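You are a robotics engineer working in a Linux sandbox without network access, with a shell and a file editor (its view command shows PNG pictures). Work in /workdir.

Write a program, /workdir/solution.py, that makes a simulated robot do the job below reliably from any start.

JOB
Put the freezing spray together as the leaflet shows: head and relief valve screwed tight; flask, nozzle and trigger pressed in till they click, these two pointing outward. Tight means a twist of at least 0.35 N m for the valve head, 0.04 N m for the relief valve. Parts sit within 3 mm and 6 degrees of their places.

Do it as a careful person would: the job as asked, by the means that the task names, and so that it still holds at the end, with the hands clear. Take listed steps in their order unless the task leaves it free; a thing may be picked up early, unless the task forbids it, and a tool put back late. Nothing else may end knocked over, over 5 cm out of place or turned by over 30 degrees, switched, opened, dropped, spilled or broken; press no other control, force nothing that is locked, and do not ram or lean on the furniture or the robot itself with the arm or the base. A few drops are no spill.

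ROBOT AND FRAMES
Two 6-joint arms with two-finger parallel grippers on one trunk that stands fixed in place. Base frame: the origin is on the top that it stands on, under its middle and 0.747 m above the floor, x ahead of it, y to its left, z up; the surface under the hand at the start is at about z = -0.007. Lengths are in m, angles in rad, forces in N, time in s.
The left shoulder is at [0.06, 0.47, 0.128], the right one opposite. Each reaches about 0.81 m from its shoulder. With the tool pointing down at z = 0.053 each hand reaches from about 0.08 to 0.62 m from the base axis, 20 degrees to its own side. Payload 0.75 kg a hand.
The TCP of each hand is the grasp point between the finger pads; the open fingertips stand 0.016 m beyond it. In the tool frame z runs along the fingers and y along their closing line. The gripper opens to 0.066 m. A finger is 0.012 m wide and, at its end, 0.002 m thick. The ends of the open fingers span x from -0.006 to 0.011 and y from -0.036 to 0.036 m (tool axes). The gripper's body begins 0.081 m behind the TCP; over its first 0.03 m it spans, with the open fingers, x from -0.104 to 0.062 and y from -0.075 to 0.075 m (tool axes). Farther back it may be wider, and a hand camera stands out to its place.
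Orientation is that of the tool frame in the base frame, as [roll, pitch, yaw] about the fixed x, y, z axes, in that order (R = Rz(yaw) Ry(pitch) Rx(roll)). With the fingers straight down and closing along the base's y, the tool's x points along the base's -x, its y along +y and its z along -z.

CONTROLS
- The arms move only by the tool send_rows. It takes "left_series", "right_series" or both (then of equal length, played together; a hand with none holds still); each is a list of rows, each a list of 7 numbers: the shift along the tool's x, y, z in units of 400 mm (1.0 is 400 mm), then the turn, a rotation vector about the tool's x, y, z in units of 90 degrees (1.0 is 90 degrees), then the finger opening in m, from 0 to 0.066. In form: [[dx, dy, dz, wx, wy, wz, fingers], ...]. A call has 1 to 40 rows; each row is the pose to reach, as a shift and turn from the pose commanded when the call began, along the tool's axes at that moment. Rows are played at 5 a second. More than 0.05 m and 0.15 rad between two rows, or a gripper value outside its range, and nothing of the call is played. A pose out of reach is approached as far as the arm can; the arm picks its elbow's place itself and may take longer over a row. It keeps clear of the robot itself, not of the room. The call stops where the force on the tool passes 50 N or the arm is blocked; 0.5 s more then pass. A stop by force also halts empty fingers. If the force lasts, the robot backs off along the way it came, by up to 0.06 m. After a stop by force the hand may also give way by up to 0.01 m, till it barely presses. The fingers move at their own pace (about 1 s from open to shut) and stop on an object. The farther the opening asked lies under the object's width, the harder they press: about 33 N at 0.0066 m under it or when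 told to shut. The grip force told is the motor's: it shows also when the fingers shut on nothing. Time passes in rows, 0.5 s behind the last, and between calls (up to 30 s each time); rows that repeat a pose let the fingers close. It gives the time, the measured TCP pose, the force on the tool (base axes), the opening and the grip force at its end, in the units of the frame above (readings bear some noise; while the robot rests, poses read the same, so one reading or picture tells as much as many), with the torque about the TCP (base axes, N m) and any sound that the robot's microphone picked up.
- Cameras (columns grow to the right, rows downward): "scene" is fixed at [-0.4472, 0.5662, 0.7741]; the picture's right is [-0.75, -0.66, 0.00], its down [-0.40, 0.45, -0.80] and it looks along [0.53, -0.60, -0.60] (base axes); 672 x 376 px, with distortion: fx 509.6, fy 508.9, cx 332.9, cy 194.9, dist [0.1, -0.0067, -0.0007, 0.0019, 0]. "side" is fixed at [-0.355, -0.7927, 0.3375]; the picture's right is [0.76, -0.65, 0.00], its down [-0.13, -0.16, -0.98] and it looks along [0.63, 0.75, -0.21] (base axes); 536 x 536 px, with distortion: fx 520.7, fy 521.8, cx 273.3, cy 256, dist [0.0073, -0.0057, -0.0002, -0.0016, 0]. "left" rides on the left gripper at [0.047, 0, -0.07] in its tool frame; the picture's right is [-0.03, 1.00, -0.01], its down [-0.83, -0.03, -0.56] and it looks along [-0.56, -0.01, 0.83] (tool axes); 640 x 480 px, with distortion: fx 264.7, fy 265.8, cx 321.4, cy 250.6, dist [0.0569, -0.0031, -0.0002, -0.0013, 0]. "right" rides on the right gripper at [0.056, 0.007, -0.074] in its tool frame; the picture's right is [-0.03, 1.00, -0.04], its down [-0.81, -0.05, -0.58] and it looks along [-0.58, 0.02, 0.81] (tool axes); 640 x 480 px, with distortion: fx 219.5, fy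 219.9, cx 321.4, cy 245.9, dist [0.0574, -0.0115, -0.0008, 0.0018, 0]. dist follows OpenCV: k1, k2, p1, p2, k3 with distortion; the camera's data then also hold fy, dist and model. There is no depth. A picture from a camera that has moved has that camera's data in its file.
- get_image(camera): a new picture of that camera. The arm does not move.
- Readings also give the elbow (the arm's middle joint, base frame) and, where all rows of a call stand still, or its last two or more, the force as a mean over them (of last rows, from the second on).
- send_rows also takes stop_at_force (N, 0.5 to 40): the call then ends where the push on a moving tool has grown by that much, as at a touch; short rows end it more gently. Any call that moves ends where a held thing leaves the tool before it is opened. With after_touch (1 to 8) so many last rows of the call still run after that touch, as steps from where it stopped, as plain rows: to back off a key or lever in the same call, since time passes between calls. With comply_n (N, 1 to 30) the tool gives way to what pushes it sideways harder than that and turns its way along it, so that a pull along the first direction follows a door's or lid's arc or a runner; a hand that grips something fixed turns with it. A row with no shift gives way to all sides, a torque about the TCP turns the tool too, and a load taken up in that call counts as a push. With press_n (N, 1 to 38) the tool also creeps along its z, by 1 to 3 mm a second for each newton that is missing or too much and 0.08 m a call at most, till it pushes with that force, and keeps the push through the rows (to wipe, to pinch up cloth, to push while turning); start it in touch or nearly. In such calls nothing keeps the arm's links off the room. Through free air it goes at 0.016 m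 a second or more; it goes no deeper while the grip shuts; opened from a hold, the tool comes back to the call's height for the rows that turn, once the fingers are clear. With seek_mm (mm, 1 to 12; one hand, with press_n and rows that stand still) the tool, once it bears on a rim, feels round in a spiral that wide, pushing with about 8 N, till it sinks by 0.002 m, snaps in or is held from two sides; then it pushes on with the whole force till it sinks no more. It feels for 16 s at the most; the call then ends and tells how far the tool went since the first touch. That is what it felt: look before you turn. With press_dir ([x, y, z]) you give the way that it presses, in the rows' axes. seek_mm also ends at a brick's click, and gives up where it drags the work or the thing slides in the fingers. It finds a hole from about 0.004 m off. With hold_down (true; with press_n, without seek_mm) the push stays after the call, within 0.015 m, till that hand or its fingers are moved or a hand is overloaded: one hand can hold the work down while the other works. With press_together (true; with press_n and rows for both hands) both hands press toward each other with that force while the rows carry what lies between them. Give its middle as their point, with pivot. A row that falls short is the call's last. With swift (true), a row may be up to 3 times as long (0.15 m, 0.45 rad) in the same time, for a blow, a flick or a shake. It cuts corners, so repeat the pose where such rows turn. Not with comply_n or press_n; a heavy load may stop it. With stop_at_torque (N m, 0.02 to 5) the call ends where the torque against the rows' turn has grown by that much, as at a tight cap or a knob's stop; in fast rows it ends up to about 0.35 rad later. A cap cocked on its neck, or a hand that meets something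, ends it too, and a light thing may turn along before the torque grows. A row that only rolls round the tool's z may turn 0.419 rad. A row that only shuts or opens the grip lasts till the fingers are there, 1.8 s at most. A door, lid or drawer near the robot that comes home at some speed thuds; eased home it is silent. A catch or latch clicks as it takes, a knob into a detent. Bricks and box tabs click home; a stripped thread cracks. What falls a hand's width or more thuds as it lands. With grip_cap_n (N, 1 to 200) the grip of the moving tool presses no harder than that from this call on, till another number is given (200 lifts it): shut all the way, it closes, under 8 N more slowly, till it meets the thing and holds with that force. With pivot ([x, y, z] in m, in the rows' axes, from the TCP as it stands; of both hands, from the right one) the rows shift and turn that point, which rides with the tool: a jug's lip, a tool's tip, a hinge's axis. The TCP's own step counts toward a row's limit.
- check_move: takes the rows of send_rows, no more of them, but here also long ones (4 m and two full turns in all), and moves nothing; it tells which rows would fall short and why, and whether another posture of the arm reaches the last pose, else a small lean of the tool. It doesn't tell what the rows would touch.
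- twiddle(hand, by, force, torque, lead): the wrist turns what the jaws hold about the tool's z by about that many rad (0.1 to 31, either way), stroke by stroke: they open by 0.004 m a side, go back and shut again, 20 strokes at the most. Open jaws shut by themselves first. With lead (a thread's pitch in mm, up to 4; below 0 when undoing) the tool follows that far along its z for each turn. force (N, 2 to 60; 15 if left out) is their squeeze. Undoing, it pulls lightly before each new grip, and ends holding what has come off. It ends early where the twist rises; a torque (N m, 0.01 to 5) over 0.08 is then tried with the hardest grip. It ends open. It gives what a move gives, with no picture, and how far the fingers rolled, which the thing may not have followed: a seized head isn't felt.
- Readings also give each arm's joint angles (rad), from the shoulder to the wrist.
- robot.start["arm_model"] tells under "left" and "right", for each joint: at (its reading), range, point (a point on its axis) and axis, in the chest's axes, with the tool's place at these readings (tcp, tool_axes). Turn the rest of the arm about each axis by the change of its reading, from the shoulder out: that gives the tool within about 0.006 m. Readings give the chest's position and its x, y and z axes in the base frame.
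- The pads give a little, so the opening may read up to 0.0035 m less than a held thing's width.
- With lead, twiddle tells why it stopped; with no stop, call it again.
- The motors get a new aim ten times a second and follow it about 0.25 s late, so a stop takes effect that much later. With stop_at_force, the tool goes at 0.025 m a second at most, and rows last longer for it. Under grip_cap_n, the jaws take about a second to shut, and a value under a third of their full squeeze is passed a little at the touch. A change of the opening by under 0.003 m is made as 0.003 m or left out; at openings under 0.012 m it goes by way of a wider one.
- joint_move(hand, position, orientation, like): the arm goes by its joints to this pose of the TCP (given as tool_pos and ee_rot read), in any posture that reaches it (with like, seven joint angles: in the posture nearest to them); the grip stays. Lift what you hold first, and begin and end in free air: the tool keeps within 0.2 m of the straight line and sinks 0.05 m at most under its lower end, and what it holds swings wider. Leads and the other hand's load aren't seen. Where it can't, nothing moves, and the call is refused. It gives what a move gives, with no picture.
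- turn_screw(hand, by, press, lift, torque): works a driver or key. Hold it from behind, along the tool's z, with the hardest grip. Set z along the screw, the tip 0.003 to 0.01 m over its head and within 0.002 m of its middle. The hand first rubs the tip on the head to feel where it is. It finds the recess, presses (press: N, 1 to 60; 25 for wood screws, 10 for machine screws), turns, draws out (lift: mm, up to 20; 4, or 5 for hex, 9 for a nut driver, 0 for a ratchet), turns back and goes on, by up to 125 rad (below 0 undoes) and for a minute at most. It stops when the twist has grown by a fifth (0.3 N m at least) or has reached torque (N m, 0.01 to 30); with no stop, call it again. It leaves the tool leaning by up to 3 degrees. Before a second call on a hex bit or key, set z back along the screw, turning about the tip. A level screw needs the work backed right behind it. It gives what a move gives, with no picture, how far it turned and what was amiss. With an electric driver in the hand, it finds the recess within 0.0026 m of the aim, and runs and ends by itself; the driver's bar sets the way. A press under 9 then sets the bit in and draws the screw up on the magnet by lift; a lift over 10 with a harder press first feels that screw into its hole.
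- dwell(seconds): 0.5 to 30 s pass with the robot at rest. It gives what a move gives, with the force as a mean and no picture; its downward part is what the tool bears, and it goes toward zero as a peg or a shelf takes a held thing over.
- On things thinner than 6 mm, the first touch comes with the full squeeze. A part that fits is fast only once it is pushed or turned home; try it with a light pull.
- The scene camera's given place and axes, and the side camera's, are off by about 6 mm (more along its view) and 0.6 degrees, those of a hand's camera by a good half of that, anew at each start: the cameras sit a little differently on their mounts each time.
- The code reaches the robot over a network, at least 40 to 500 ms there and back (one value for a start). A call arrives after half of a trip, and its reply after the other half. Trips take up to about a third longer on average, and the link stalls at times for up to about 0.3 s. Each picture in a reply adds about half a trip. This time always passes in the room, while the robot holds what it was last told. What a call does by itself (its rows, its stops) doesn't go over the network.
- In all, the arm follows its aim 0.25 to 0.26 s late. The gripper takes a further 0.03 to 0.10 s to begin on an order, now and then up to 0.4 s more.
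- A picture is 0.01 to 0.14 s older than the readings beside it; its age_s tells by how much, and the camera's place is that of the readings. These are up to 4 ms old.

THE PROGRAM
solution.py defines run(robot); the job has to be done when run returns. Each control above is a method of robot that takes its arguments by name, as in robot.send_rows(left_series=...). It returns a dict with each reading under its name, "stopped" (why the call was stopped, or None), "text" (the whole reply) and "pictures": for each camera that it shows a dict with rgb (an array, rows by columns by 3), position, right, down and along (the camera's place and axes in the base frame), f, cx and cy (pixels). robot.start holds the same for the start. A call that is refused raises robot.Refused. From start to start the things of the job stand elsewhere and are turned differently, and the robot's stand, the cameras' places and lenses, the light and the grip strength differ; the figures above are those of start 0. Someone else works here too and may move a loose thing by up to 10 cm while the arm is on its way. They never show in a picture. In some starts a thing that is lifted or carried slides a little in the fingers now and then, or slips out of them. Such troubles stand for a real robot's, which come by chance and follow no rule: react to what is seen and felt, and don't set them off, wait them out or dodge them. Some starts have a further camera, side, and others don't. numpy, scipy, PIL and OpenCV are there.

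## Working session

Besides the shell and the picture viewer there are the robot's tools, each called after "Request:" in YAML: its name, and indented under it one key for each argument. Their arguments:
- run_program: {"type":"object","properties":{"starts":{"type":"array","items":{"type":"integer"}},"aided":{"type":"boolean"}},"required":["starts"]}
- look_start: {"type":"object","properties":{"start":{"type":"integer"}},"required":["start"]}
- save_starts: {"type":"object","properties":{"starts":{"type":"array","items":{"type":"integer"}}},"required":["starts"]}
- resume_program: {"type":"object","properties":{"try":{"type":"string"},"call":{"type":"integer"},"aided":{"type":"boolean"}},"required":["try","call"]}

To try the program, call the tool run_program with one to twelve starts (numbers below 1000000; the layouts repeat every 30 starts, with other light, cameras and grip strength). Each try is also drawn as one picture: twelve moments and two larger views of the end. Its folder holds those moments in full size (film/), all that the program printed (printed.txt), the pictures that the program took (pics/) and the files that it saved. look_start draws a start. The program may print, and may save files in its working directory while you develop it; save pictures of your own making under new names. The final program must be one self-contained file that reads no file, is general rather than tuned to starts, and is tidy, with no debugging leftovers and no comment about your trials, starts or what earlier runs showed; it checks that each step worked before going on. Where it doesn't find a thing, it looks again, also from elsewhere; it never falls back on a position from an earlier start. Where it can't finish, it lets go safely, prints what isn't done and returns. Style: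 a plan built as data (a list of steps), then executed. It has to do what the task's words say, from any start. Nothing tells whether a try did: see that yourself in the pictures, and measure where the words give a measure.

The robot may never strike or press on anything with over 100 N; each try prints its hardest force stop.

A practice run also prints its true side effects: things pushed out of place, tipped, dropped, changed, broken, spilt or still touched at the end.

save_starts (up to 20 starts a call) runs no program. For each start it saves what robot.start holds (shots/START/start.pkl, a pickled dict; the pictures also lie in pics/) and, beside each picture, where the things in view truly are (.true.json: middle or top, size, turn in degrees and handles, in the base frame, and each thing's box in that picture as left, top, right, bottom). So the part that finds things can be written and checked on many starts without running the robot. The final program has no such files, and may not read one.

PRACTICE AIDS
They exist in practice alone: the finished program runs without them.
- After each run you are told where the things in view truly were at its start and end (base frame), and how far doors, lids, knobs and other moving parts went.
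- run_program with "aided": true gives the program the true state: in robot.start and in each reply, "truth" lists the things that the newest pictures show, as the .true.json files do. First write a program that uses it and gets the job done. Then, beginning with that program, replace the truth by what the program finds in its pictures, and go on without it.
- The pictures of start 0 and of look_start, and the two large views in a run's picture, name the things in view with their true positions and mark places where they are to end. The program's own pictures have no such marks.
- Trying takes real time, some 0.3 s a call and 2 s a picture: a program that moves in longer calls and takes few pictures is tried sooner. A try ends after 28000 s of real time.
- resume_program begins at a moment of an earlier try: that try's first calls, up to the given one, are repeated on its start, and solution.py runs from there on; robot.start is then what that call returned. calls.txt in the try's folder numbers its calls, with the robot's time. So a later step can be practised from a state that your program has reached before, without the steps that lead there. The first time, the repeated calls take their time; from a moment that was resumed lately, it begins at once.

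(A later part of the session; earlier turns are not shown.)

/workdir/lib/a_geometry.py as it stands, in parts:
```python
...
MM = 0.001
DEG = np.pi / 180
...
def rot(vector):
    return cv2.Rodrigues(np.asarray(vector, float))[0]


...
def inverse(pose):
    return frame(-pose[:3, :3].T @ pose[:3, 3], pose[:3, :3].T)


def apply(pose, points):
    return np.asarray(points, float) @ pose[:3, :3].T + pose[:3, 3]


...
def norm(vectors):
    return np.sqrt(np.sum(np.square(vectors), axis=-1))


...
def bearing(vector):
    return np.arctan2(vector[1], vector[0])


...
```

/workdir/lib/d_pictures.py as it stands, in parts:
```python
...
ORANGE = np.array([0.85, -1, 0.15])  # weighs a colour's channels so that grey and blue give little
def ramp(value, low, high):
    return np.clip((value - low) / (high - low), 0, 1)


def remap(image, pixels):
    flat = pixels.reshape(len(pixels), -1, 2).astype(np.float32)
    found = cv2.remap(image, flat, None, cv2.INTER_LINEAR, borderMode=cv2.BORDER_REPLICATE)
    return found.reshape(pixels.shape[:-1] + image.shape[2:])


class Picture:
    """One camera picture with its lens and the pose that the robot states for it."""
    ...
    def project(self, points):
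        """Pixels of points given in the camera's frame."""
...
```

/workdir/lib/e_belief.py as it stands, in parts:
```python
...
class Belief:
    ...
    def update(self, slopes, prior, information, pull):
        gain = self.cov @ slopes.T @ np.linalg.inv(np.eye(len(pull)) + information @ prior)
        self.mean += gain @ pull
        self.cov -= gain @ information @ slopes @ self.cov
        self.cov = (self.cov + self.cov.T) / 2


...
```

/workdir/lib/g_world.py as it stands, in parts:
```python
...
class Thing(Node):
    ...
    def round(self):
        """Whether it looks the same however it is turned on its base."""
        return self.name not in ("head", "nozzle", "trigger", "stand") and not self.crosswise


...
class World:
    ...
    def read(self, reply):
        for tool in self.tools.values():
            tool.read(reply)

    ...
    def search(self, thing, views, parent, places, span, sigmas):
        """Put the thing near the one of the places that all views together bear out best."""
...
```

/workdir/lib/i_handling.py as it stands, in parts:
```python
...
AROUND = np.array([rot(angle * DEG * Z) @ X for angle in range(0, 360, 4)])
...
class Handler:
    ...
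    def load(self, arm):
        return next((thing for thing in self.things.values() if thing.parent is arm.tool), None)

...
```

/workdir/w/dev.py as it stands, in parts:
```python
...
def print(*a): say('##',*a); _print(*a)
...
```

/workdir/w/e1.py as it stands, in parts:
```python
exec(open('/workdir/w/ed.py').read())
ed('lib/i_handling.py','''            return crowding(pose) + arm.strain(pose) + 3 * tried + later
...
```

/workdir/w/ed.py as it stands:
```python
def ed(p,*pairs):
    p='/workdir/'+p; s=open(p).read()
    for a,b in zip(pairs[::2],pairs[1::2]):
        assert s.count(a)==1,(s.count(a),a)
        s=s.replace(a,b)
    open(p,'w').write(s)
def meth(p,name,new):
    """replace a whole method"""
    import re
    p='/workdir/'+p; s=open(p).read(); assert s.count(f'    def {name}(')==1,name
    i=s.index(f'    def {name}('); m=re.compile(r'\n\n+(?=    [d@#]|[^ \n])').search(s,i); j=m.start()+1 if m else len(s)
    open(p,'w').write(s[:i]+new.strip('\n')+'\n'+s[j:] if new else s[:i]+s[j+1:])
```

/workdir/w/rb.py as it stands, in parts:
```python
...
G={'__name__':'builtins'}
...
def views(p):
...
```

```bash
cd /workdir && export OMP_NUM_THREADS=1 OPENBLAS_NUM_THREADS=1; cat w/rm.py | head -40; cat > w/rn.py <<'E'
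# unwrapped bands of all ring views
import sys; sys.path.insert(0,'/workdir/w')
from rb import *
globals().update({k:v for k,v in G.items() if k[0]!='_'})
out=[]
for p in sorted(sum([glob.glob(f'/workdir/runs/{a}*') for a in sys.argv[1:]],[])):
    t=open(p+'/log.txt').read(); m=re.search(r'^offset .* tint (\d+)',t,re.M)
    if not m: continue
    for v in views(p):
        f=v['fit']; pic=Picture(dict(v['pic'],rgb=cv2.imread(v['pic']['file'])[...,::-1]),f['cast']); _,H,k=f['bodies'][0]; C=f['camera']
        yaw=bearing(C[:3,0])+np.pi/2
        yaw=yaw if np.cos(yaw-bearing(H[:3,3]-C[:3,3]))>0 else yaw+np.pi
        ways=np.array([rot((yaw+a*DEG)*Z)@-X for a in range(-44,45,2)])
        band=ways[:,None]*np.arange(16,31,0.25)[:,None]-3*Z
        rgb=remap(pic.rgb,pic.project(apply(inverse(C),H[:3,3]+band*k*MM)))
        T=v['truth']; o=np.array(T['valve head']['centre'][:2])*.62+.38*np.array(T['spray flask']['centre'][:2]); e=(T['seal ring']['centre'][:2]-o)*1000
        out.append(dict(run=p[-12:-9]+'/'+v['run'],rnd=v['rnd'],ways=ways,rgb=rgb,tint=int(m[1]),e=(v['off']*np.exp(1j*v['dir']*DEG)+complex(*e))/2,bulge=v['bulge'],n=f['n']))
pickle.dump(out,open('/workdir/w/bands.pkl','wb')); print(len(out))
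E
python w/rn.py 093 094 096
cat > w/ro.py <<'E'
import sys; sys.path.insert(0,'/workdir/w')
from rb import *
from itertools import groupby
globals().update({k:v for k,v in G.items() if k[0]!='_'})
V=pickle.load(open('/workdir/w/bands.pkl','rb')); R=[list(g) for _,g in groupby(V,lambda v:(v['run'],v['rnd']))]
def fin(w,v): return (2.5*ramp(w,.1,.5)+w)@v['ways']/90
def tints(v): return cv2.blur(v['rgb'][:,24:]@ORANGE,(1,3))
def old(v): return fin(.25*ramp(tints(v)/v['tint'],.1,1).sum(1),v)
def peak(lo,mul):
    def f(v):
        t=tints(v); ref=np.clip(t.max()*mul,lo*v['tint'],v['tint']); return fin(.25*ramp(t,.1*v['tint'],ref).sum(1),v)
    return f
def wall(c,p=1):
    def f(v):
        t=tints(v); w=cv2.blur(v['rgb'][:,2:14].mean((1,2))[:,None],(1,9)); ref=np.maximum(v['tint']**(1-p)*(c*w)**p,15)
        return fin(.25*ramp(t,.1*v['tint'],ref).sum(1),v)
    return f
M=dict(old=old,pk=peak(.5,1.3),pk2=peak(.4,1.5),wall=wall(.8),wall2=wall(.8,.5))
if __name__=='__main__':
  rows=[]
  for r in R:
    e=abs(np.mean([v['e'] for v in r])); m=[max(norm(np.cumsum([f(v) for v in r],0))[-1:]) for f in M.values()]; rows.append([len(r),e,*m])
    if len(r)==4: print(r[0]['run'],r[0]['n'],f'{e:.1f}',*[f'{x:.2f}' for x in m],'tint',r[0]['tint'],'peak',[round(tints(v).max()) for v in r],'wall',[round(float(v['rgb'][:,2:14].mean())) for v in r])
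  rows=np.array(rows); a=rows[(rows[:,0]==4)&(rows[:,1]>1.5)]
  print(dict(zip(M,np.corrcoef(a[:,1:].T)[0,1:].round(2))))
E
python w/ro.py
```

```text
import pickle,numpy as np,cv2
V=pickle.load(open('/workdir/w/ringstrips.pkl','rb')); REF=pickle.load(open('/workdir/w/ringref.pkl','rb')); RAD=np.arange(19,34,.25); ANG=np.radians(np.arange(-76,77,2))
R={}
for v in V:
    if v['run']!='234' or v['rnd']<4: R.setdefault((v['run'],v['rnd']),[]).append(v)
w=np.array([.85,-1,.15])
def thick(v):
    s=cv2.blur(v['strip']@w,(1,3)); return (np.clip(s/(REF[v['run']]@w)-.1,0,.9)/.9)[:,(RAD>=22)&(RAD<32)].sum(1)*.25
def rvis(v):
    c=v['cam']; return 25.5-4.3*(np.hypot(*c[:2])*np.cos(ANG)-25.5)/c[2]
if __name__=='__main__':
    K=sorted(R,key=lambda k:R[k][0]['true']); K=[k for k in K if R[k][0]['true']<3.45]; print(len(K)); T=[]
    for k in K:
        im=np.full((90,240,3),255,np.uint8); d=np.radians(R[k][0]['dir'])
        for y in range(24,31): cv2.line(im,(0,int(90-(y-23.5)*14)),(240,int(90-(y-23.5)*14)),(220,220,220))
        for v in R[k]:
            a=(v['az']+ANG-d+np.pi)%(2*np.pi)/(2*np.pi)*240; m=abs(ANG)<1.1
            for x,r0,t in zip(a[m],rvis(v)[m],thick(v)[m]): cv2.line(im,(int(x),int(90-(r0-23.5)*14)),(int(x),int(90-(r0+t-23.5)*14)),(0,80,220),2 if t>.15 else 1)
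        cv2.putText(im,f"{k[0]} {v['true']:.1f} b{sum(v['bulge'] for v in R[k]):.1f}",(2,12),0,.45,(0,0,0),1); im[:,0]=0; T.append(im)
    while len(T)%7: T.append(0*T[0])
    cv2.imwrite('/workdir/w/a.png',np.vstack([np.hstack(T[i:i+7]) for i in range(0,len(T),7)]))
415
093/239 575 4.2 2.47 2.55 2.47 3.17 2.78 tint 28 peak [20, 1, 2, 20] wall [22, 35, 37, 25]
093/239 607 2.9 1.92 2.08 1.96 2.22 2.06 tint 28 peak [19, 1, 2, 17] wall [23, 31, 34, 27]
093/239 639 2.9 1.94 2.04 1.94 2.43 2.15 tint 28 peak [20, 1, 1, 19] wall [24, 38, 31, 25]
093/239 673 2.0 1.57 1.82 1.71 1.63 1.60 tint 28 peak [1, 1, 16, 14] wall [23, 37, 37, 25]
093/239 707 2.4 1.90 2.11 2.07 2.03 1.96 tint 28 peak [2, 7, 25, 12] wall [23, 37, 34, 24]
093/239 830 2.2 1.57 1.57 1.57 1.59 1.57 tint 28 peak [22, 33, 1, 2] wall [25, 43, 34, 26]
093/239 863 1.1 0.38 0.33 0.36 0.66 0.51 tint 28 peak [22, 3, 17, 2] wall [23, 38, 37, 27]
093/240 376 2.5 1.28 1.30 1.28 2.00 1.69 tint 51 peak [38, 1, 2, 6] wall [24, 40, 34, 25]
093/240 505 3.2 1.17 1.37 1.29 1.93 1.55 tint 51 peak [31, 1, 2, 19] wall [19, 32, 35, 26]
093/241 356 1.9 1.45 1.51 1.49 1.80 1.61 tint 43 peak [2, 34, 18, 2] wall [23, 33, 35, 27]
093/241 539 2.3 1.38 1.74 1.64 1.96 1.61 tint 43 peak [17, 0, 1, 18] wall [20, 36, 38, 28]
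093/241 571 3.0 1.18 1.29 1.21 1.75 1.45 tint 43 peak [27, 0, 1, 2] wall [24, 40, 40, 29]
093/245 366 3.2 1.47 1.83 1.71 1.67 1.57 tint 39 peak [0, 0, 15, 20] wall [31, 49, 47, 35]
093/245 510 2.1 1.14 1.29 1.19 1.37 1.24 tint 39 peak [24, 2, 1, 1] wall [34, 47, 51, 36]
093/245 604 3.7 2.36 2.53 2.47 2.42 2.38 tint 39 peak [0, 0, 31, 18] wall [31, 50, 53, 31]
093/245 633 2.8 1.32 1.64 1.56 1.49 1.40 tint 39 peak [0, 0, 11, 19] wall [30, 49, 53, 34]
093/247 519 3.6 2.79 2.79 2.79 3.52 3.18 tint 62 peak [48, 2, 3, 65] wall [32, 51, 58, 52]
093/247 645 2.1 1.51 1.70 1.60 2.10 1.75 tint 62 peak [24, 42, 3, 3] wall [32, 46, 70, 53]
093/247 680 2.1 1.68 1.79 1.73 2.19 1.90 tint 62 peak [25, 44, 3, 2] wall [33, 50, 62, 55]
093/247 715 2.4 1.41 1.41 1.41 1.73 1.57 tint 62 peak [2, 58, 4, 2] wall [37, 48, 64, 54]
093/248 383 3.1 2.01 2.16 2.05 2.64 2.28 tint 39 peak [1, 1, 27, 24] wall [22, 37, 38, 22]
093/248 505 2.5 1.29 1.37 1.30 1.87 1.55 tint 39 peak [1, 1, 6, 27] wall [21, 36, 35, 23]
093/248 545 3.1 1.78 1.83 1.81 2.16 1.96 tint 39 peak [1, 1, 35, 18] wall [22, 37, 33, 22]
093/248 576 2.3 1.39 1.39 1.39 1.64 1.52 tint 39 peak [0, 1, 36, 1] wall [21, 37, 34, 23]
093/248 740 1.2 0.32 0.32 0.32 0.38 0.34 tint 39 peak [26, 1, 28, 2] wall [22, 37, 30, 24]
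093/251 660 2.4 0.99 1.02 1.00 1.15 1.06 tint 36 peak [19, 29, 3, 2] wall [24, 37, 39, 30]
093/256 439 4.2 1.88 2.22 2.07 2.62 2.20 tint 35 peak [20, 0, 0, 18] wall [19, 34, 32, 28]
093/256 625 2.0 0.65 0.97 0.90 1.06 0.87 tint 35 peak [15, 0, 0, 1] wall [20, 33, 38, 22]
093/260 388 2.1 1.40 1.40 1.40 1.35 1.37 tint 33 peak [0, 37, 0, 0] wall [25, 45, 50, 31]
093/260 593 2.2 0.42 0.81 0.84 0.64 0.53 tint 33 peak [11, 7, 0, 0] wall [27, 46, 50, 37]
094/212 423 3.9 2.41 2.41 2.41 2.89 2.65 tint 29 peak [22, 3, 3, 25] wall [23, 44, 39, 29]
094/239 489 2.2 1.22 1.74 1.68 1.49 1.36 tint 33 peak [1, 1, 11, 15] wall [23, 35, 36, 25]
094/239 621 4.5 2.08 2.24 2.09 2.54 2.28 tint 33 peak [1, 1, 22, 22] wall [23, 36, 32, 26]
094/250 403 1.1 0.06 0.26 0.38 0.38 0.17 tint 40 peak [10, 0, 0, 7] wall [20, 33, 35, 28]
094/250 549 1.9 0.20 0.51 0.50 0.43 0.30 tint 40 peak [1, 0, 14, 6] wall [19, 34, 31, 24]
094/253 495 2.5 2.03 2.23 2.10 2.33 2.16 tint 38 peak [2, 27, 25, 21] wall [24, 42, 40, 25]
094/254 407 2.1 1.66 1.97 1.84 2.08 1.86 tint 36 peak [0, 1, 23, 17] wall [19, 31, 33, 25]
094/255 377 2.8 1.93 1.95 1.93 2.13 2.03 tint 38 peak [2, 0, 33, 26] wall [25, 46, 41, 34]
094/258 359 0.9 0.86 0.87 0.74 0.82 0.85 tint 61 peak [6, 25, 35, 14] wall [38, 57, 59, 46]
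094/261 464 2.2 1.38 1.52 1.44 1.78 1.56 tint 36 peak [24, 7, 2, 9] wall [28, 43, 48, 33]
094/263 428 2.7 0.91 1.22 1.12 1.06 0.98 tint 28 peak [15, 0, 1, 12] wall [26, 29, 33, 28]
096/302 430 1.2 0.95 1.04 1.02 1.23 1.09 tint 64 peak [26, 50, 2, 2] wall [35, 52, 58, 40]
096/307 543 3.6 2.34 2.45 2.41 2.59 2.45 tint 33 peak [16, 0, 0, 34] wall [19, 32, 34, 40]
096/307 579 2.1 0.60 1.06 1.02 0.90 0.75 tint 33 peak [11, 1, 0, 14] wall [23, 28, 42, 35]
096/311 512 2.2 1.28 1.28 1.28 1.35 1.32 tint 35 peak [1, 35, 34, 2] wall [26, 42, 35, 30]
096/311 646 1.8 1.42 1.42 1.42 1.51 1.47 tint 35 peak [1, 36, 38, 2] wall [22, 37, 35, 33]
096/311 873 3.3 1.89 2.13 2.02 2.18 2.03 tint 35 peak [11, 1, 23, 21] wall [22, 36, 40, 32]
096/311 913 0.1 0.60 0.78 0.74 0.65 0.62 tint 35 peak [1, 20, 9, 2] wall [23, 39, 36, 30]
096/319 575 3.1 1.37 1.53 1.43 2.04 1.69 tint 42 peak [28, 1, 1, 20] wall [22, 35, 37, 27]
096/319 648 5.1 2.06 2.09 2.09 2.81 2.40 tint 42 peak [17, 0, 1, 32] wall [23, 38, 39, 33]
096/319 684 3.2 1.20 1.41 1.31 1.71 1.41 tint 42 peak [0, 0, 23, 23] wall [24, 38, 37, 24]
096/323 586 1.2 0.63 0.76 0.69 0.76 0.69 tint 44 peak [3, 1, 22, 9] wall [26, 36, 36, 30]
096/324 396 3.1 2.00 2.10 2.06 2.29 2.13 tint 38 peak [13, -1, 19, 28] wall [26, 45, 51, 36]
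096/324 429 2.9 2.11 2.12 2.11 2.40 2.25 tint 38 peak [0, -1, 29, 29] wall [24, 47, 44, 33]
096/324 465 3.9 2.46 2.55 2.48 2.86 2.64 tint 38 peak [10, -1, 27, 28] wall [24, 48, 51, 33]
096/324 533 2.0 1.02 1.16 1.09 1.05 1.03 tint 38 peak [0, -1, 24, 19] wall [26, 54, 51, 37]
096/325 449 2.1 1.19 1.19 1.19 1.25 1.22 tint 36 peak [2, 1, 31, 1] wall [28, 38, 41, 30]
096/326 606 2.2 1.48 1.52 1.53 1.59 1.53 tint 37 peak [1, 8, 33, 1] wall [26, 40, 40, 28]
096/326 745 2.3 1.59 1.83 1.72 2.12 1.81 tint 37 peak [18, 23, 2, 2] wall [21, 35, 38, 25]
096/326 787 0.9 1.31 1.13 1.16 1.17 1.25 tint 37 peak [15, 40, 38, 5] wall [22, 41, 39, 30]
096/327 509 2.0 1.68 1.84 1.75 2.37 2.11 tint 32 peak [22, 1, 2, 16] wall [16, 28, 28, 18]
096/327 585 4.3 2.10 2.32 2.16 3.18 2.65 tint 32 peak [20, 1, 1, 20] wall [18, 33, 26, 17]
096/327 617 3.2 1.65 1.72 1.66 2.38 1.97 tint 32 peak [3, 1, 5, 23] wall [17, 28, 26, 20]
096/327 650 0.6 0.06 0.14 0.15 0.15 0.12 tint 32 peak [10, 4, 2, 3] wall [16, 29, 29, 20]
096/328 549 1.8 1.55 1.55 1.55 1.57 1.56 tint 30 peak [1, 1, 30, 28] wall [17, 26, 37, 31]
096/328 581 4.3 3.21 3.21 3.21 3.43 3.33 tint 30 peak [26, 0, 4, 40] wall [18, 29, 40, 34]
096/328 706 2.5 0.87 1.36 1.36 1.37 1.15 tint 30 peak [9, 15, 0, 0] wall [18, 26, 38, 35]
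{'old': np.float64(0.67), 'pk': np.float64(0.7), 'pk2': np.float64(0.69), 'wall': np.float64(0.75), 'wall2': np.float64(0.72)}
```

```bash
cd /workdir && export OMP_NUM_THREADS=1 OPENBLAS_NUM_THREADS=1; python - <<'E'
exec(open('/workdir/w/ed.py').read())
ed('w/rn.py',"        T=v['truth']","        col=lambda b:remap(pic.rgb,pic.project(apply(inverse(C),H[:3,3]+b*k*MM))); top=np.median(col(9*AROUND+36.5*Z)); wall=col(25*ways[:,None]+np.arange(6,26,2)[:,None]*Z)\n        T=v['truth']","ways=ways,","ways=ways,top=top,wall=wall,")
E
python w/rn.py 093 094 096
cat > w/rp.py <<'E'
import sys; sys.path.insert(0,'/workdir/w')
from ro import *
W=lambda v,n:cv2.blur(v['wall'].mean((1,2))[:,None],(1,n))
def A(c,n,lo=3.5): return lambda v:fin(.25*ramp(tints(v),lo,c*W(v,n)).sum(1),v)
def A2(c,lo=.12): return lambda v:fin(.25*ramp(tints(v)/(c*v['wall'].mean((1,2))[:,None]),lo,1).sum(1),v)
def A3(c,lo=.12): return lambda v:fin(.25*ramp(tints(v)/(c*np.median(v['wall'])),lo,1).sum(1),v)
def B(c): return lambda v:fin(.25*ramp(tints(v)/(c*v['tint']*W(v,9)/v['top']),.12,1).sum(1),v)
M=dict(old=old,wall=wall(.8),A=A(.8,9),A1=A(1,9),A2=A2(.8),A2b=A2(.8,.17),A2c=A2(1),A2d=A2(.6,.2),A3=A3(.8),B=B(1.3))
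print([ (r[0]['run'],round(r[0]['top']),round(np.median(r[0]['wall']))) for r in R[::12]])
rows=np.array([[len(r),abs(np.mean([v['e'] for v in r])),*[norm(np.sum([f(v) for v in r],0)) for f in M.values()]] for r in R]); a=rows[rows[:,0]==4]; b=rows[rows[:,0]<4]
for i,k in enumerate(M):
    m=a[:,2+i]; bad=np.sort(m[a[:,1]>2.85]); print(k,np.corrcoef(a[a[:,1]>1.5,1],m[a[:,1]>1.5])[0,1].round(2),bad[:6].round(2),'good under',[(m[a[:,1]<=2.85]<t).sum() for t in(bad[0]-.15,bad[0],bad[2])],'of',(a[:,1]<=2.85).sum(),'cut min',np.sort(b[b[:,1]>2.85,2+i])[:3].round(2))
print(len(R),(rows[:,1]<=2.85).sum())
E
python w/rp.py
```

```text
415
[('093/239', 31, 24), ('093/240', 24, 20), ('093/247', 81, 33), ('093/247', 86, 34), ('093/248', 28, 22), ('094/212', 29, 23), ('094/258', 46, 39), ('096/311', 34, 26), ('096/319', 30, 24), ('096/324', 39, 24), ('096/326', 31, 23)]
old 0.67 [1.17 1.18 1.2  1.37 1.47 1.65] good under [np.int64(16), np.int64(17), np.int64(18)] of 43 cut min [1.8  1.81 1.81]
wall 0.75 [1.67 1.71 1.75 1.93 2.04 2.16] good under [np.int64(24), np.int64(29), np.int64(30)] of 43 cut min [1.82 2.06 2.1 ]
A 0.74 [1.67 1.69 1.79 2.   2.01 2.12] good under [np.int64(27), np.int64(29), np.int64(31)] of 43 cut min [1.77 2.03 2.12]
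A1 0.72 [1.49 1.51 1.63 1.83 1.86 1.92] good under [np.int64(23), np.int64(29), np.int64(33)] of 43 cut min [1.6  1.85 1.93]
A2 0.75 [1.66 1.75 1.87 2.07 2.11 2.16] good under [np.int64(24), np.int64(29), np.int64(32)] of 43 cut min [1.76 2.02 2.07]
A2b 0.74 [1.48 1.67 1.8  2.02 2.04 2.07] good under [np.int64(22), np.int64(28), np.int64(33)] of 43 cut min [1.73 1.91 2.03]
A2c 0.73 [1.37 1.51 1.67 1.86 1.9  1.92] good under [np.int64(21), np.int64(28), np.int64(33)] of 43 cut min [1.57 1.76 1.86]
A2d 0.75 [1.82 1.94 2.01 2.23 2.24 2.35] good under [np.int64(25), np.int64(29), np.int64(31)] of 43 cut min [1.89 2.2  2.25]
A3 0.74 [1.68 1.84 1.87 2.06 2.09 2.2 ] good under [np.int64(23), np.int64(29), np.int64(32)] of 43 cut min [1.79 2.04 2.1 ]
B 0.76 [1.17 1.18 1.28 1.47 1.59 1.64] good under [np.int64(21), np.int64(25), np.int64(28)] of 43 cut min [1.05 1.2  1.25]
132 58
```

```bash
cd /workdir && export OMP_NUM_THREADS=1 OPENBLAS_NUM_THREADS=1; python - <<'E'
exec(open('/workdir/w/ed.py').read())
ed('w/rn.py',"    if not m: continue\n","    m=m or [0,35]\n    if 'bulge' not in t or '238' in p: continue\n")
ed('w/rp.py',"M=dict(old=old,wall=wall(.8),A=A(.8,9),A1=A(1,9),A2=A2(.8),A2b=A2(.8,.17),A2c=A2(1),A2d=A2(.6,.2),A3=A3(.8),B=B(1.3))","""def C(c,lo): return lambda v:fin(.25*ramp(tints(v)-lo,0,c*np.median(v['wall'])).sum(1),v)
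def Dd(c,lo,p): return lambda v:fin(.25*ramp(tints(v)-lo-np.percentile(v['wall']@ORANGE,p),0,c*np.median(v['wall'])).sum(1),v)
M=dict(old=old,A3=A3(.8),C=C(.7,3),C2=C(.6,3.5),C3=C(.5,4),D=Dd(.65,2,90),D2=Dd(.65,2.5,50),D3=Dd(.55,3,70))
R=[r for r in R if '234' not in r[0]['run'] or r[0]['rnd']<4]
print({r[0]['run']:np.percentile(r[0]['wall']@ORANGE,[50,90]).round(1).tolist() for r in R})""")
E
python w/rn.py 092 093 094 096; python w/rp.py
```

```text
515
{'092/213': [-0.8, 0.5], '092/214': [1.2, 1.7], '092/216': [-0.2, 0.4], '092/219': [0.1, 1.2], '092/229': [0.2, 0.8], '092/234': [0.3, 1.2], '092/239': [0.4, 1.3], '093/239': [0.8, 1.8], '093/240': [0.7, 2.4], '093/241': [0.9, 2.6], '093/245': [-0.4, 0.1], '093/247': [0.8, 1.7], '093/248': [-0.3, 0.5], '093/251': [0.1, 1.1], '093/256': [-0.2, 0.4], '093/260': [-0.9, -0.4], '094/212': [1.0, 2.0], '094/239': [0.3, 1.2], '094/250': [-0.1, 0.5], '094/253': [0.5, 1.8], '094/254': [-0.5, 0.0], '094/255': [0.8, 1.5], '094/258': [-0.3, 0.9], '094/261': [2.8, 5.3], '094/263': [-0.2, 0.6], '096/302': [-0.1, 0.6], '096/307': [-0.5, 1.8], '096/311': [0.1, 0.6], '096/319': [-0.6, -0.1], '096/323': [0.2, 0.8], '096/324': [-0.8, -0.1], '096/325': [0.0, 1.3], '096/326': [0.1, 0.8], '096/327': [0.1, 1.2], '096/328': [-0.2, 0.5]}
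[('092/213', 41, 35), ('092/219', 22, 22), ('093/239', 28, 22), ('093/241', 28, 23), ('093/247', 81, 33), ('093/247', 81, 32), ('093/251', 29, 21), ('094/212', 33, 25), ('094/258', 49, 38), ('096/311', 29, 23), ('096/319', 34, 26), ('096/324', 41, 27), ('096/327', 23, 17)]
old 0.67 [1.17 1.18 1.2  1.37 1.47 1.65] good under [np.int64(16), np.int64(17), np.int64(18)] of 43 cut min [0.8  0.81 1.02]
A3 0.74 [1.68 1.84 1.87 2.06 2.09 2.2 ] good under [np.int64(23), np.int64(29), np.int64(32)] of 43 cut min [0.85 1.18 1.31]
C 0.73 [1.79 1.8  1.8  2.01 2.01 2.13] good under [np.int64(27), np.int64(29), np.int64(30)] of 43 cut min [0.88 1.13 1.26]
C2 0.73 [1.83 1.84 1.86 2.04 2.06 2.19] good under [np.int64(27), np.int64(29), np.int64(30)] of 43 cut min [0.92 1.16 1.26]
C3 0.73 [1.88 1.92 1.93 2.07 2.11 2.27] good under [np.int64(26), np.int64(29), np.int64(30)] of 43 cut min [0.96 1.19 1.27]
D 0.73 [1.7  1.86 1.89 1.95 2.07 2.08] good under [np.int64(22), np.int64(27), np.int64(31)] of 43 cut min [0.86 1.01 1.2 ]
D2 0.74 [1.8  1.87 1.91 2.04 2.11 2.16] good under [np.int64(25), np.int64(30), np.int64(31)] of 43 cut min [0.92 1.09 1.29]
D3 0.74 [1.79 1.91 1.94 2.01 2.12 2.17] good under [np.int64(25), np.int64(29), np.int64(31)] of 43 cut min [0.93 1.08 1.27]
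155 67
```

```bash
cd /workdir && cat > w/st.py <<'E'
import glob,sys,re,numpy as np
for p in sorted(sum([glob.glob(f'runs/{a}*/log.txt') for a in sys.argv[2:]],[])):
    o=[];pos=prev=base=None;last=''
    for l in open(p):
        m=re.match(r'  \d+ t\S+  \{.*?\} \[(.*?)\] F',l)
        if m:
            prev,pos=pos,np.array(m[1].split(),float)
            if not last.startswith('turn'): base=prev
        m=re.match(r'turn (\w+) (\d+): (\S+)',l)
        if m and m[1]==sys.argv[1] and m[2] in('90','30'): o.append(f'{m[3]}/{np.hypot(*(pos-base)[:2]):.0f}')
        if l.startswith('## Setback (screw') and sys.argv[1] in l.split(':')[0][-16:]: o.append('SET')
        if l.startswith('== 12') and sys.argv[1]=='head': break
        last=l
    print(p[14:17],*o[-32:])
E
python w/st.py valve 095 096; python w/st.py head 096; n=$(grep -n "1018 t1422" runs/096_start323/log.txt | head -1 | cut -d: -f1); sed -n "$n,\$p" runs/096_start323/log.txt | grep -v "fit " | cut -c1-190 | grep -v "t: 2}" | head -70
```

```text
252 5/1 2/1 3/1 4/1 6/1 4/1 3/1 7/0 3/0 5/1 7/1 9/1 3/0 0/1 4/1 1/0 4/0 2/0 5/0 10/0 8/0 5/0 2/0 23/0
280 4/1 4/1 -1/0 6/0 2/1 5/0 3/1 4/0 10/0 0/1 2/0 4/1 6/1 9/1 6/1 0/0 7/0 4/1 4/0 7/1 4/1 6/0 1/0 14/1 29/1
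283 6/1 4/1 1/1 2/1 4/1 5/1 5/0 5/0 6/0 4/0 3/0 6/0 2/0 7/0 6/0 6/0 1/0 29/1
284 5/1 5/1 3/1 6/1 3/1 3/1 7/0 4/1 7/0 6/0 4/0 5/1 6/1 7/1 8/1 10/0 29/0
285 6/1 8/1 8/0 5/1 4/0 3/0 9/1 -1/1 7/0 3/0 7/0 6/0 0/1 -1/1 5/1 7/1 7/1 5/1 6/1 3/0 3/0 6/1 5/1 10/1 5/1 7/1 11/2 4/4 2/2 SET 9/0 25/0
287 8/1 3/1 3/1 8/0 1/0 3/0 2/0 7/0 9/1 3/0 6/0 2/0 4/1 0/1 1/1 3/1 8/1 4/0 5/0 5/0 1/1 6/0 3/0 2/0 4/0 9/0 -2/2 18/1 -1/3 SET 18/0 15/1
288 2/1 4/1 8/1 5/0 5/1 4/1 5/0 5/0 4/1 5/0 4/1 3/1 3/0 7/0 8/0 3/1 5/1 5/1 7/0 3/0 4/0 3/1 5/1 8/1 5/1 5/1 7/1 0/3 9/4 SET 8/1 15/3
291 3/1 5/2 1/0 1/1 3/1 2/1 6/0 6/1 4/1 6/1 -1/1 4/1 8/0 1/0 2/0 6/0 19/1
292 2/1 4/1 3/1 6/0 2/0 2/0 4/1 4/0 6/0 3/0 6/0 2/1 4/1 -1/1 6/1 6/0 5/0 3/0 2/0 7/0 14/1 15/1
296 6/0 2/2 6/0 3/0 11/0 5/0 2/1 2/1 1/1 7/0 6/1 4/1 4/2 4/2 2/2 8/0 9/0 5/0 8/0 3/0 3/0 0/0 3/0 6/0 8/1 13/4 SET 23/1
302 3/1 9/2 2/1 8/1 5/1 4/1 2/1 2/1 6/0 3/0 8/0 5/0 3/1 4/1 4/0 3/1 5/1 6/1 4/0 2/0 2/1 5/0 3/1 4/1 3/1 3/1 6/1 7/0 17/3
307 3/2 6/0 6/0 7/0 2/1 5/0 7/1 4/1 5/0 6/0 3/0 4/1 5/1 12/0 5/1 18/2
311 6/1 2/1 5/1 5/0 4/1 2/1 9/0 3/0 5/0 5/0 4/0 7/1 7/3 5/5 SET 12/0 21/0
319 3/0 4/0 7/0 4/0 9/2 3/1 7/1 9/1 5/0 3/0 7/0 6/0 6/1 8/1 6/1 9/1 11/1 30/1
323 1/1 4/0 2/1 6/1 8/0 1/1 2/1 8/1 5/1 2/0 9/0 5/0 5/0 5/0 5/0 6/0 6/1 2/1 11/1 28/1
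324 4/0 7/0 5/1 0/1 4/1 6/1 4/0 4/0 3/1 6/0 7/0 2/0 3/0 -5/1 3/1 13/0 5/3 13/5 9/1 13/3 1/4 8/2 8/4 SET 0/2 12/1 26/1
325 7/0 5/2 1/1 3/1 2/0 4/0 2/1 7/0 4/1 1/0 0/0 2/0 2/0 7/0 7/0 2/0 7/0 1/0 4/0 6/0 31/1
326 2/0 4/12 6/1 4/1 5/0 6/1 5/1 7/1 5/0 6/0 7/0 1/1 4/0 4/0 4/0 6/0 4/0 8/1 4/1 3/1 12/0 10/3 SET 0/1 9/3 7/4 8/1 2/2 8/3 0/0 5/1 19/4
327 3/2 2/1 4/0 11/0 1/1 5/0 5/0 7/1 5/0 2/0 7/1 7/1 7/1 4/1 5/1 3/1 3/1 18/0 8/2
328 5/0 2/0 4/1 7/1 7/0 3/1 2/1 6/0 0/0 0/0 4/1 4/1 0/1 3/1 5/1 8/1 1/0 3/0 7/1 6/1 4/1 4/0 3/0 22/1
302 6/1 6/0 3/0 5/0 8/1 10/1 3/1 8/1 7/0 8/0 6/1 4/1 4/1 6/1 6/1 20/1 22/2
307 5/1 6/0 9/1 6/0 8/1 7/1 9/1 10/1 11/1 6/1 9/1 11/1 6/0 8/1 10/1 11/1 9/1 11/1 9/1 24/1 9/1 23/1 27/1
311 9/0 9/1 9/1 7/0 12/1 7/1 11/0 12/0 7/0 13/0 11/0 9/1 10/1 7/0 8/0 8/0 7/1 6/1 9/0 8/0 12/0 22/1 28/1
319 9/1 15/0 10/1 13/0 11/1 14/1 10/1 13/1 13/1 13/0 14/0 22/1 21/1
323 12/1 11/1 11/2 11/0 8/0 13/0 12/1 11/2 11/1 9/1 9/1 7/0 7/1 10/1 11/1 9/1 25/1 14/0 32/2
324 7/1 3/1 6/1 5/1 7/0 12/1 9/0 7/0 6/1 3/0 5/0 4/0 2/0 7/0 6/0 8/0 6/1 10/1 4/1 8/1 19/1 18/1 74/1
325 9/1 8/1 5/1 3/1 9/1 6/1 5/1 8/0 4/2 8/1 14/1 18/1 15/0 12/1 19/0 42/1
326 7/0 9/0 3/0 10/1 5/0 6/1 6/0 4/0 9/1 9/0 4/0 11/0 13/0 17/0 24/1
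327 10/0 9/1 7/1 6/1 6/0 11/0 7/1 9/0 6/0 5/0 3/0 5/0 8/0 8/0 9/0 9/1 11/0 8/1 10/1 10/0 16/0 19/0 21/1 17/0 20/0 8/0 12/1 11/0 19/1 13/1 18/0 16/0
328 13/1 11/1 6/1 7/0 6/1 2/1 5/1 5/1 10/1 12/0 6/0 11/0 8/0 6/0 5/1 8/1 7/1 6/1 8/1 11/1 6/1 4/1 1/1 8/1 13/0 16/0 13/0 15/0 21/1 45/1
  1018 t1422.0  {left: 4} [ 95.4   3.8 189.4] F [0.5, -26.4, 7.4] T [0.36, 0.09, 0.05] op4.4 g30.8
sink left 7.4 False
sink left 6.8 False
sink left 6.1 False
  1045 t1450.5  {left: 3} [ 94.4   3.2 181. ] F [1.6, -23.3, 21.0] T [0.26, -0.02, 0.01] op4.4 g30.8
  1046 t1451.8  {left: 3} [ 94.3   3.3 180.9] F [0.5, -20.0, 22.5] T [0.33, -0.02, -0.02] op4.4 g30.9
  1047 t1453.1  {left: 3} [ 94.3   3.5 180.7] F [1.2, -19.0, 24.8] T [0.37, -0.01, 0.03] op4.4 g31.5
  1048 t1454.3  {left: 3} [ 94.2   3.7 180. ] F [-0.6, 1.7, 15.0] T [-0.45, -0.04, 0.0] op4.4 g31.2
  1049 t1455.6  {left: 3} [ 94.2   3.7 179.5] F [0.5, -18.6, 30.6] T [0.34, 0.01, 0.04] op4.4 g30.7
  1050 t1456.8  {left: 3} [ 93.8   3.7 179.3] F [1.1, -15.0, 30.6] T [0.3, 0.05, 0.05] op4.4 g31.2
  1051 t1458.1  {left: 3} [ 94.1   4.  175.5] F [-0.7, 0.4, 21.6] T [-0.24, 0.07, -0.02] op4.4 g31.1 heard: snap
  1052 t1459.3  {left: 3} [ 94.4   4.1 175.4] F [-2.3, 12.9, -6.7] T [-0.47, -0.11, -0.02] op4.4 g31.0
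  1053 t1460.8  {left: 4} [ 94.5   4.4 175.9] F [-0.4, 16.5, -8.5] T [-0.38, 0.08, -0.03] op20.2 g0.0
  1054 t1462.5  {left: 5} [ 94.3   5.4 199.9] F [-2.8, 23.1, -9.1] T [-0.39, 0.04, -0.01] op20.2 g0.0
  1055 t1467.5  {left: 22} [ 99.7  99.5 198.6] F [0.7, -18.8, 5.7] T [0.37, -0.07, 0.06] op20.2 g0.1
  1056 t1469.0  {left: 4} [ 99.5  99.8 198.6] F [-0.6, 4.3, -2.1] T [-0.38, 0.04, -0.01] op65.8 g0.1
yaw 1.2 nozzle[ 0.2 -0.  -0.6]y1t2
seen nozzle[-0.   0.  -0.1]t1 / nozzle[ 0.2 -0.  -0.6]y1t2 
true nozzle[ 0.2 -0.  -0.6]y1t2
== 17 snug call 1057 real 4688 k 0.931
  1058 t1474.0  {right: 17} [  95.9 -140.9  356.3] F [1.3, 4.7, -0.8] T [-0.13, 0.13, 0.09] op62.9 g0.0
  1059 t1474.9 joint_mover {} [  95.6 -140.9  356.4] F [0.6, 3.9, 2.7] T [-0.09, 0.09, 0.05] op62.9 g0.1
yaw 1.2 nozzle[ 0.2 -0.  -0.6]y1t2
  1061 t1478.4  {right: 15} [108.4 -67.4 263.8] F [1.1, -7.1, -1.9] T [0.97, -0.03, 0.03] op61.8 g0.0 stops so far: 1, the hardest at 61 N stopped in row 10 (right hand): the force on the to
  1062 t1479.2 joint_movel {} [104.6 112.7 196.2] F [-0.8, 2.6, -3.2] T [-0.38, 0.03, 0.0] op65.8 g0.0 stops so far: 1, the hardest at 61 N
  1063 t1480.1 joint_mover {} [107.2 -67.2 263.9] F [0.0, 0.2, -0.9] T [-0.09, -0.05, 0.0] op56.1 g0.1 stops so far: 1, the hardest at 61 N
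true flask[0.  0.  0.5]y-17t0 sleeve[ 0.   0.  -0.7]y79t0 ring[-1.   0.2 -0.9]y169t0 tube[-1.   0.2  0. ]y-154t0 head[ 0.   0.  -0.8]y15t0 valve[0. 0. 1.]y-103t0 trigger[-0.7  0.1 -0. ]y-2t0
## Setback (check that the valve head is still tight): stopped in row 10 (right hand): the force on the tool passed its limit at 61 N (the readings are from after the stop) (hand on the othe
== None recover call 1063 real 4697 k 0.931
  1064 t1481.6  {left: 4, grip_cap_n: 200} [104.6 112.8 196.2] F [-0.1, 3.2, -3.3] T [-0.37, 0.02, 0.0] op65.8 g0.0 stops so far: 1, the hardest at 61 N
  1065 t1484.1  {left: 9} [105.8 114.3 278.2] F [-1.1, 15.0, -12.3] T [-0.36, -0.07, 0.03] op65.8 g0.1 stops so far: 1, the hardest at 61 N
  1066 t1486.0  {left: 6} [104.7 114.1 278.6] F [1.8, 1.5, -2.9] T [0.11, 0.12, -0.05] op65.8 g0.0 stops so far: 1, the hardest at 61 N
  1067 t1487.4  {right: 4, grip_cap_n: 200} [105.7 -69.2 269.3] F [-0.9, -11.1, -10.3] T [0.47, -0.01, -0.02] op62.3 g0.1 stops so far: 1, the hardest at 61 N
  1068 t1491.9  {right: 19} [  90.2 -207.9  401.2] F [0.6, -0.9, -12.3] T [0.42, -0.07, 0.05] op62.3 g0.0 stops so far: 1, the hardest at 61 N
  1069 t1493.8  {right: 6} [  90.7 -208.   402.7] F [2.1, 3.2, 1.1] T [-0.07, 0.07, 0.03] op62.3 g0.1 stops so far: 1, the hardest at 61 N
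== 17 snug call 1069 real 4706 k 0.931
true flask[0.  0.  0.5]y-17t0 sleeve[ 0.   0.  -0.7]y79t0 ring[-1.   0.2 -0.9]y169t0 tube[-1.   0.2  0. ]y-154t0 head[ 0.   0.  -0.8]y15t0 valve[0. 0. 1.]y-103t0 trigger[-0.7  0.1 -0. ]y-2t0
## Setback (check that the valve head is still tight): the right arm does not reach
== None recover call 1069 real 4706 k 0.931
  1070 t1495.3  {left: 4, grip_cap_n: 200} [104.6 113.7 278.5] F [2.2, -12.6, 10.0] T [0.37, 0.08, -0.04] op65.8 g0.0 stops so far: 1, the hardest at 61 N
  1071 t1497.1  {left: 6} [104.5 114.7 287.2] F [-1.2, 15.6, -11.8] T [-0.33, 0.03, -0.01] op65.8 g0.0 stops so far: 1, the hardest at 61 N
  1072 t1498.6  {right: 4, grip_cap_n: 200} [  90.7 -207.9  402.7] F [0.8, 3.0, 5.1] T [-0.39, 0.13, 0.05] op62.3 g0.1 stops so far: 1, the hardest at 61 N
== 17 snug call 1072 real 4709 k 0.931
true flask[0.  0.  0.5]y-17t0 sleeve[ 0.   0.  -0.7]y79t0 ring[-1.   0.2 -0.9]y169t0 tube[-1.   0.2  0. ]y-154t0 head[ 0.   0.  -0.8]y15t0 valve[0. 0. 1.]y-103t0 trigger[-0.7  0.1 -0. ]y-2t0
## Setback (check that the valve head is still tight): the right arm does not reach
== None recover call 1072 real 4709 k 0.931
  1073 t1500.1  {left: 4, grip_cap_n: 200} [104.4 114.4 287.2] F [1.7, -11.2, 8.6] T [0.39, 0.1, -0.03] op65.8 g0.1 stops so far: 1, the hardest at 61 N
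  1074 t1502.0  {left: 6} [103.9 114.9 296.7] F [-1.2, 16.6, -13.6] T [-0.4, -0.01, -0.03] op65.8 g0.0 stops so far: 1, the hardest at 61 N
  1075 t1503.4  {right: 4, grip_cap_n: 200} [  90.7 -207.9  402.7] F [1.8, 3.4, 5.3] T [-0.41, 0.15, -0.01] op62.3 g0.1 stops so far: 1, the hardest at 61 N
== 17 snug call 1075 real 4713 k 0.931
true flask[0.  0.  0.5]y-17t0 sleeve[ 0.   0.  -0.7]y79t0 ring[-1.   0.2 -0.9]y169t0 tube[-1.   0.2  0. ]y-154t0 head[ 0.   0.  -0.8]y15t0 valve[0. 0. 1.]y-103t0 trigger[-0.7  0.1 -0. ]y-2t0
## Setback (check that the valve head is still tight): the right arm does not reach
== None recover call 1075 real 4713 k 0.931
  1076 t1504.9  {left: 4, grip_cap_n: 200} [103.5 115.3 296.9] F [1.0, -5.9, 4.3] T [0.4, 0.11, 0.03] op65.8 g0.1 stops so far: 1, the hardest at 61 N
  1077 t1506.8  {left: 6} [103.6 116.3 305.9] F [-1.5, 17.1, -12.8] T [-0.37, 0.01, -0.01] op65.8 g0.1 stops so far: 1, the hardest at 61 N
  1078 t1508.2  {right: 4, grip_cap_n: 200} [  90.7 -207.9  402.7] F [1.2, 4.2, 5.2] T [-0.4, 0.12, 0.04] op62.3 g0.0 stops so far: 1, the hardest at 61 N
== 17 snug call 1078 real 4716 k 0.931
true flask[0.  0.  0.5]y-17t0 sleeve[ 0.   0.  -0.7]y79t0 ring[-1.   0.2 -0.9]y169t0 tube[-1.   0.2  0. ]y-154t0 head[ 0.   0.  -0.8]y15t0 valve[0. 0. 1.]y-103t0 trigger[-0.7  0.1 -0. ]y-2t0
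## Setback (check that the valve head is still tight): the right arm does not reach
== None recover call 1078 real 4716 k 0.931
  1079 t1509.7  {left: 4, grip_cap_n: 200} [103.5 116.  306.6] F [1.1, -5.4, 5.4] T [0.39, 0.13, 0.0] op65.8 g0.1 stops so far: 1, the hardest at 61 N
  1080 t1511.6  {left: 6} [103.5 116.6 315.4] F [-2.1, 16.9, -14.3] T [-0.38, 0.02, -0.03] op65.8 g0.1 stops so far: 1, the hardest at 61 N
  1081 t1513.1  {right: 4, grip_cap_n: 200} [  90.7 -207.9  402.7] F [1.4, 3.6, 4.7] T [-0.44, 0.1, -0.01] op62.3 g0.0 stops so far: 1, the hardest at 61 N
== 17 snug call 1081 real 4719 k 0.931
true flask[0.  0.  0.5]y-17t0 sleeve[ 0.   0.  -0.7]y79t0 ring[-1.   0.2 -0.9]y169t0 tube[-1.   0.2  0. ]y-154t0 head[ 0.   0.  -0.8]y15t0 valve[0. 0. 1.]y-103t0 trigger[-0.7  0.1 -0. ]y-2t0
## Setback (check that the valve head is still tight): the right arm does not reach
== None recover call 1081 real 4719 k 0.931
  1082 t1514.6  {left: 4, grip_cap_n: 200} [103.2 117.  316.1] F [0.4, -1.2, 0.9] T [0.33, 0.14, -0.02] op65.8 g0.0 stops so far: 1, the hardest at 61 N
  1083 t1516.5  {left: 6} [103.1 117.3 325.6] F [-1.0, 17.3, -15.5] T [-0.38, 0.03, -0.04] op65.8 g0.0 stops so far: 1, the hardest at 61 N
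  1084 t1517.9  {right: 4, grip_cap_n: 200} [  90.7 -207.9  402.7] F [1.0, 4.0, 5.2] T [-0.43, 0.1, 0.04] op62.3 g0.1 stops so far: 1, the hardest at 61 N
```

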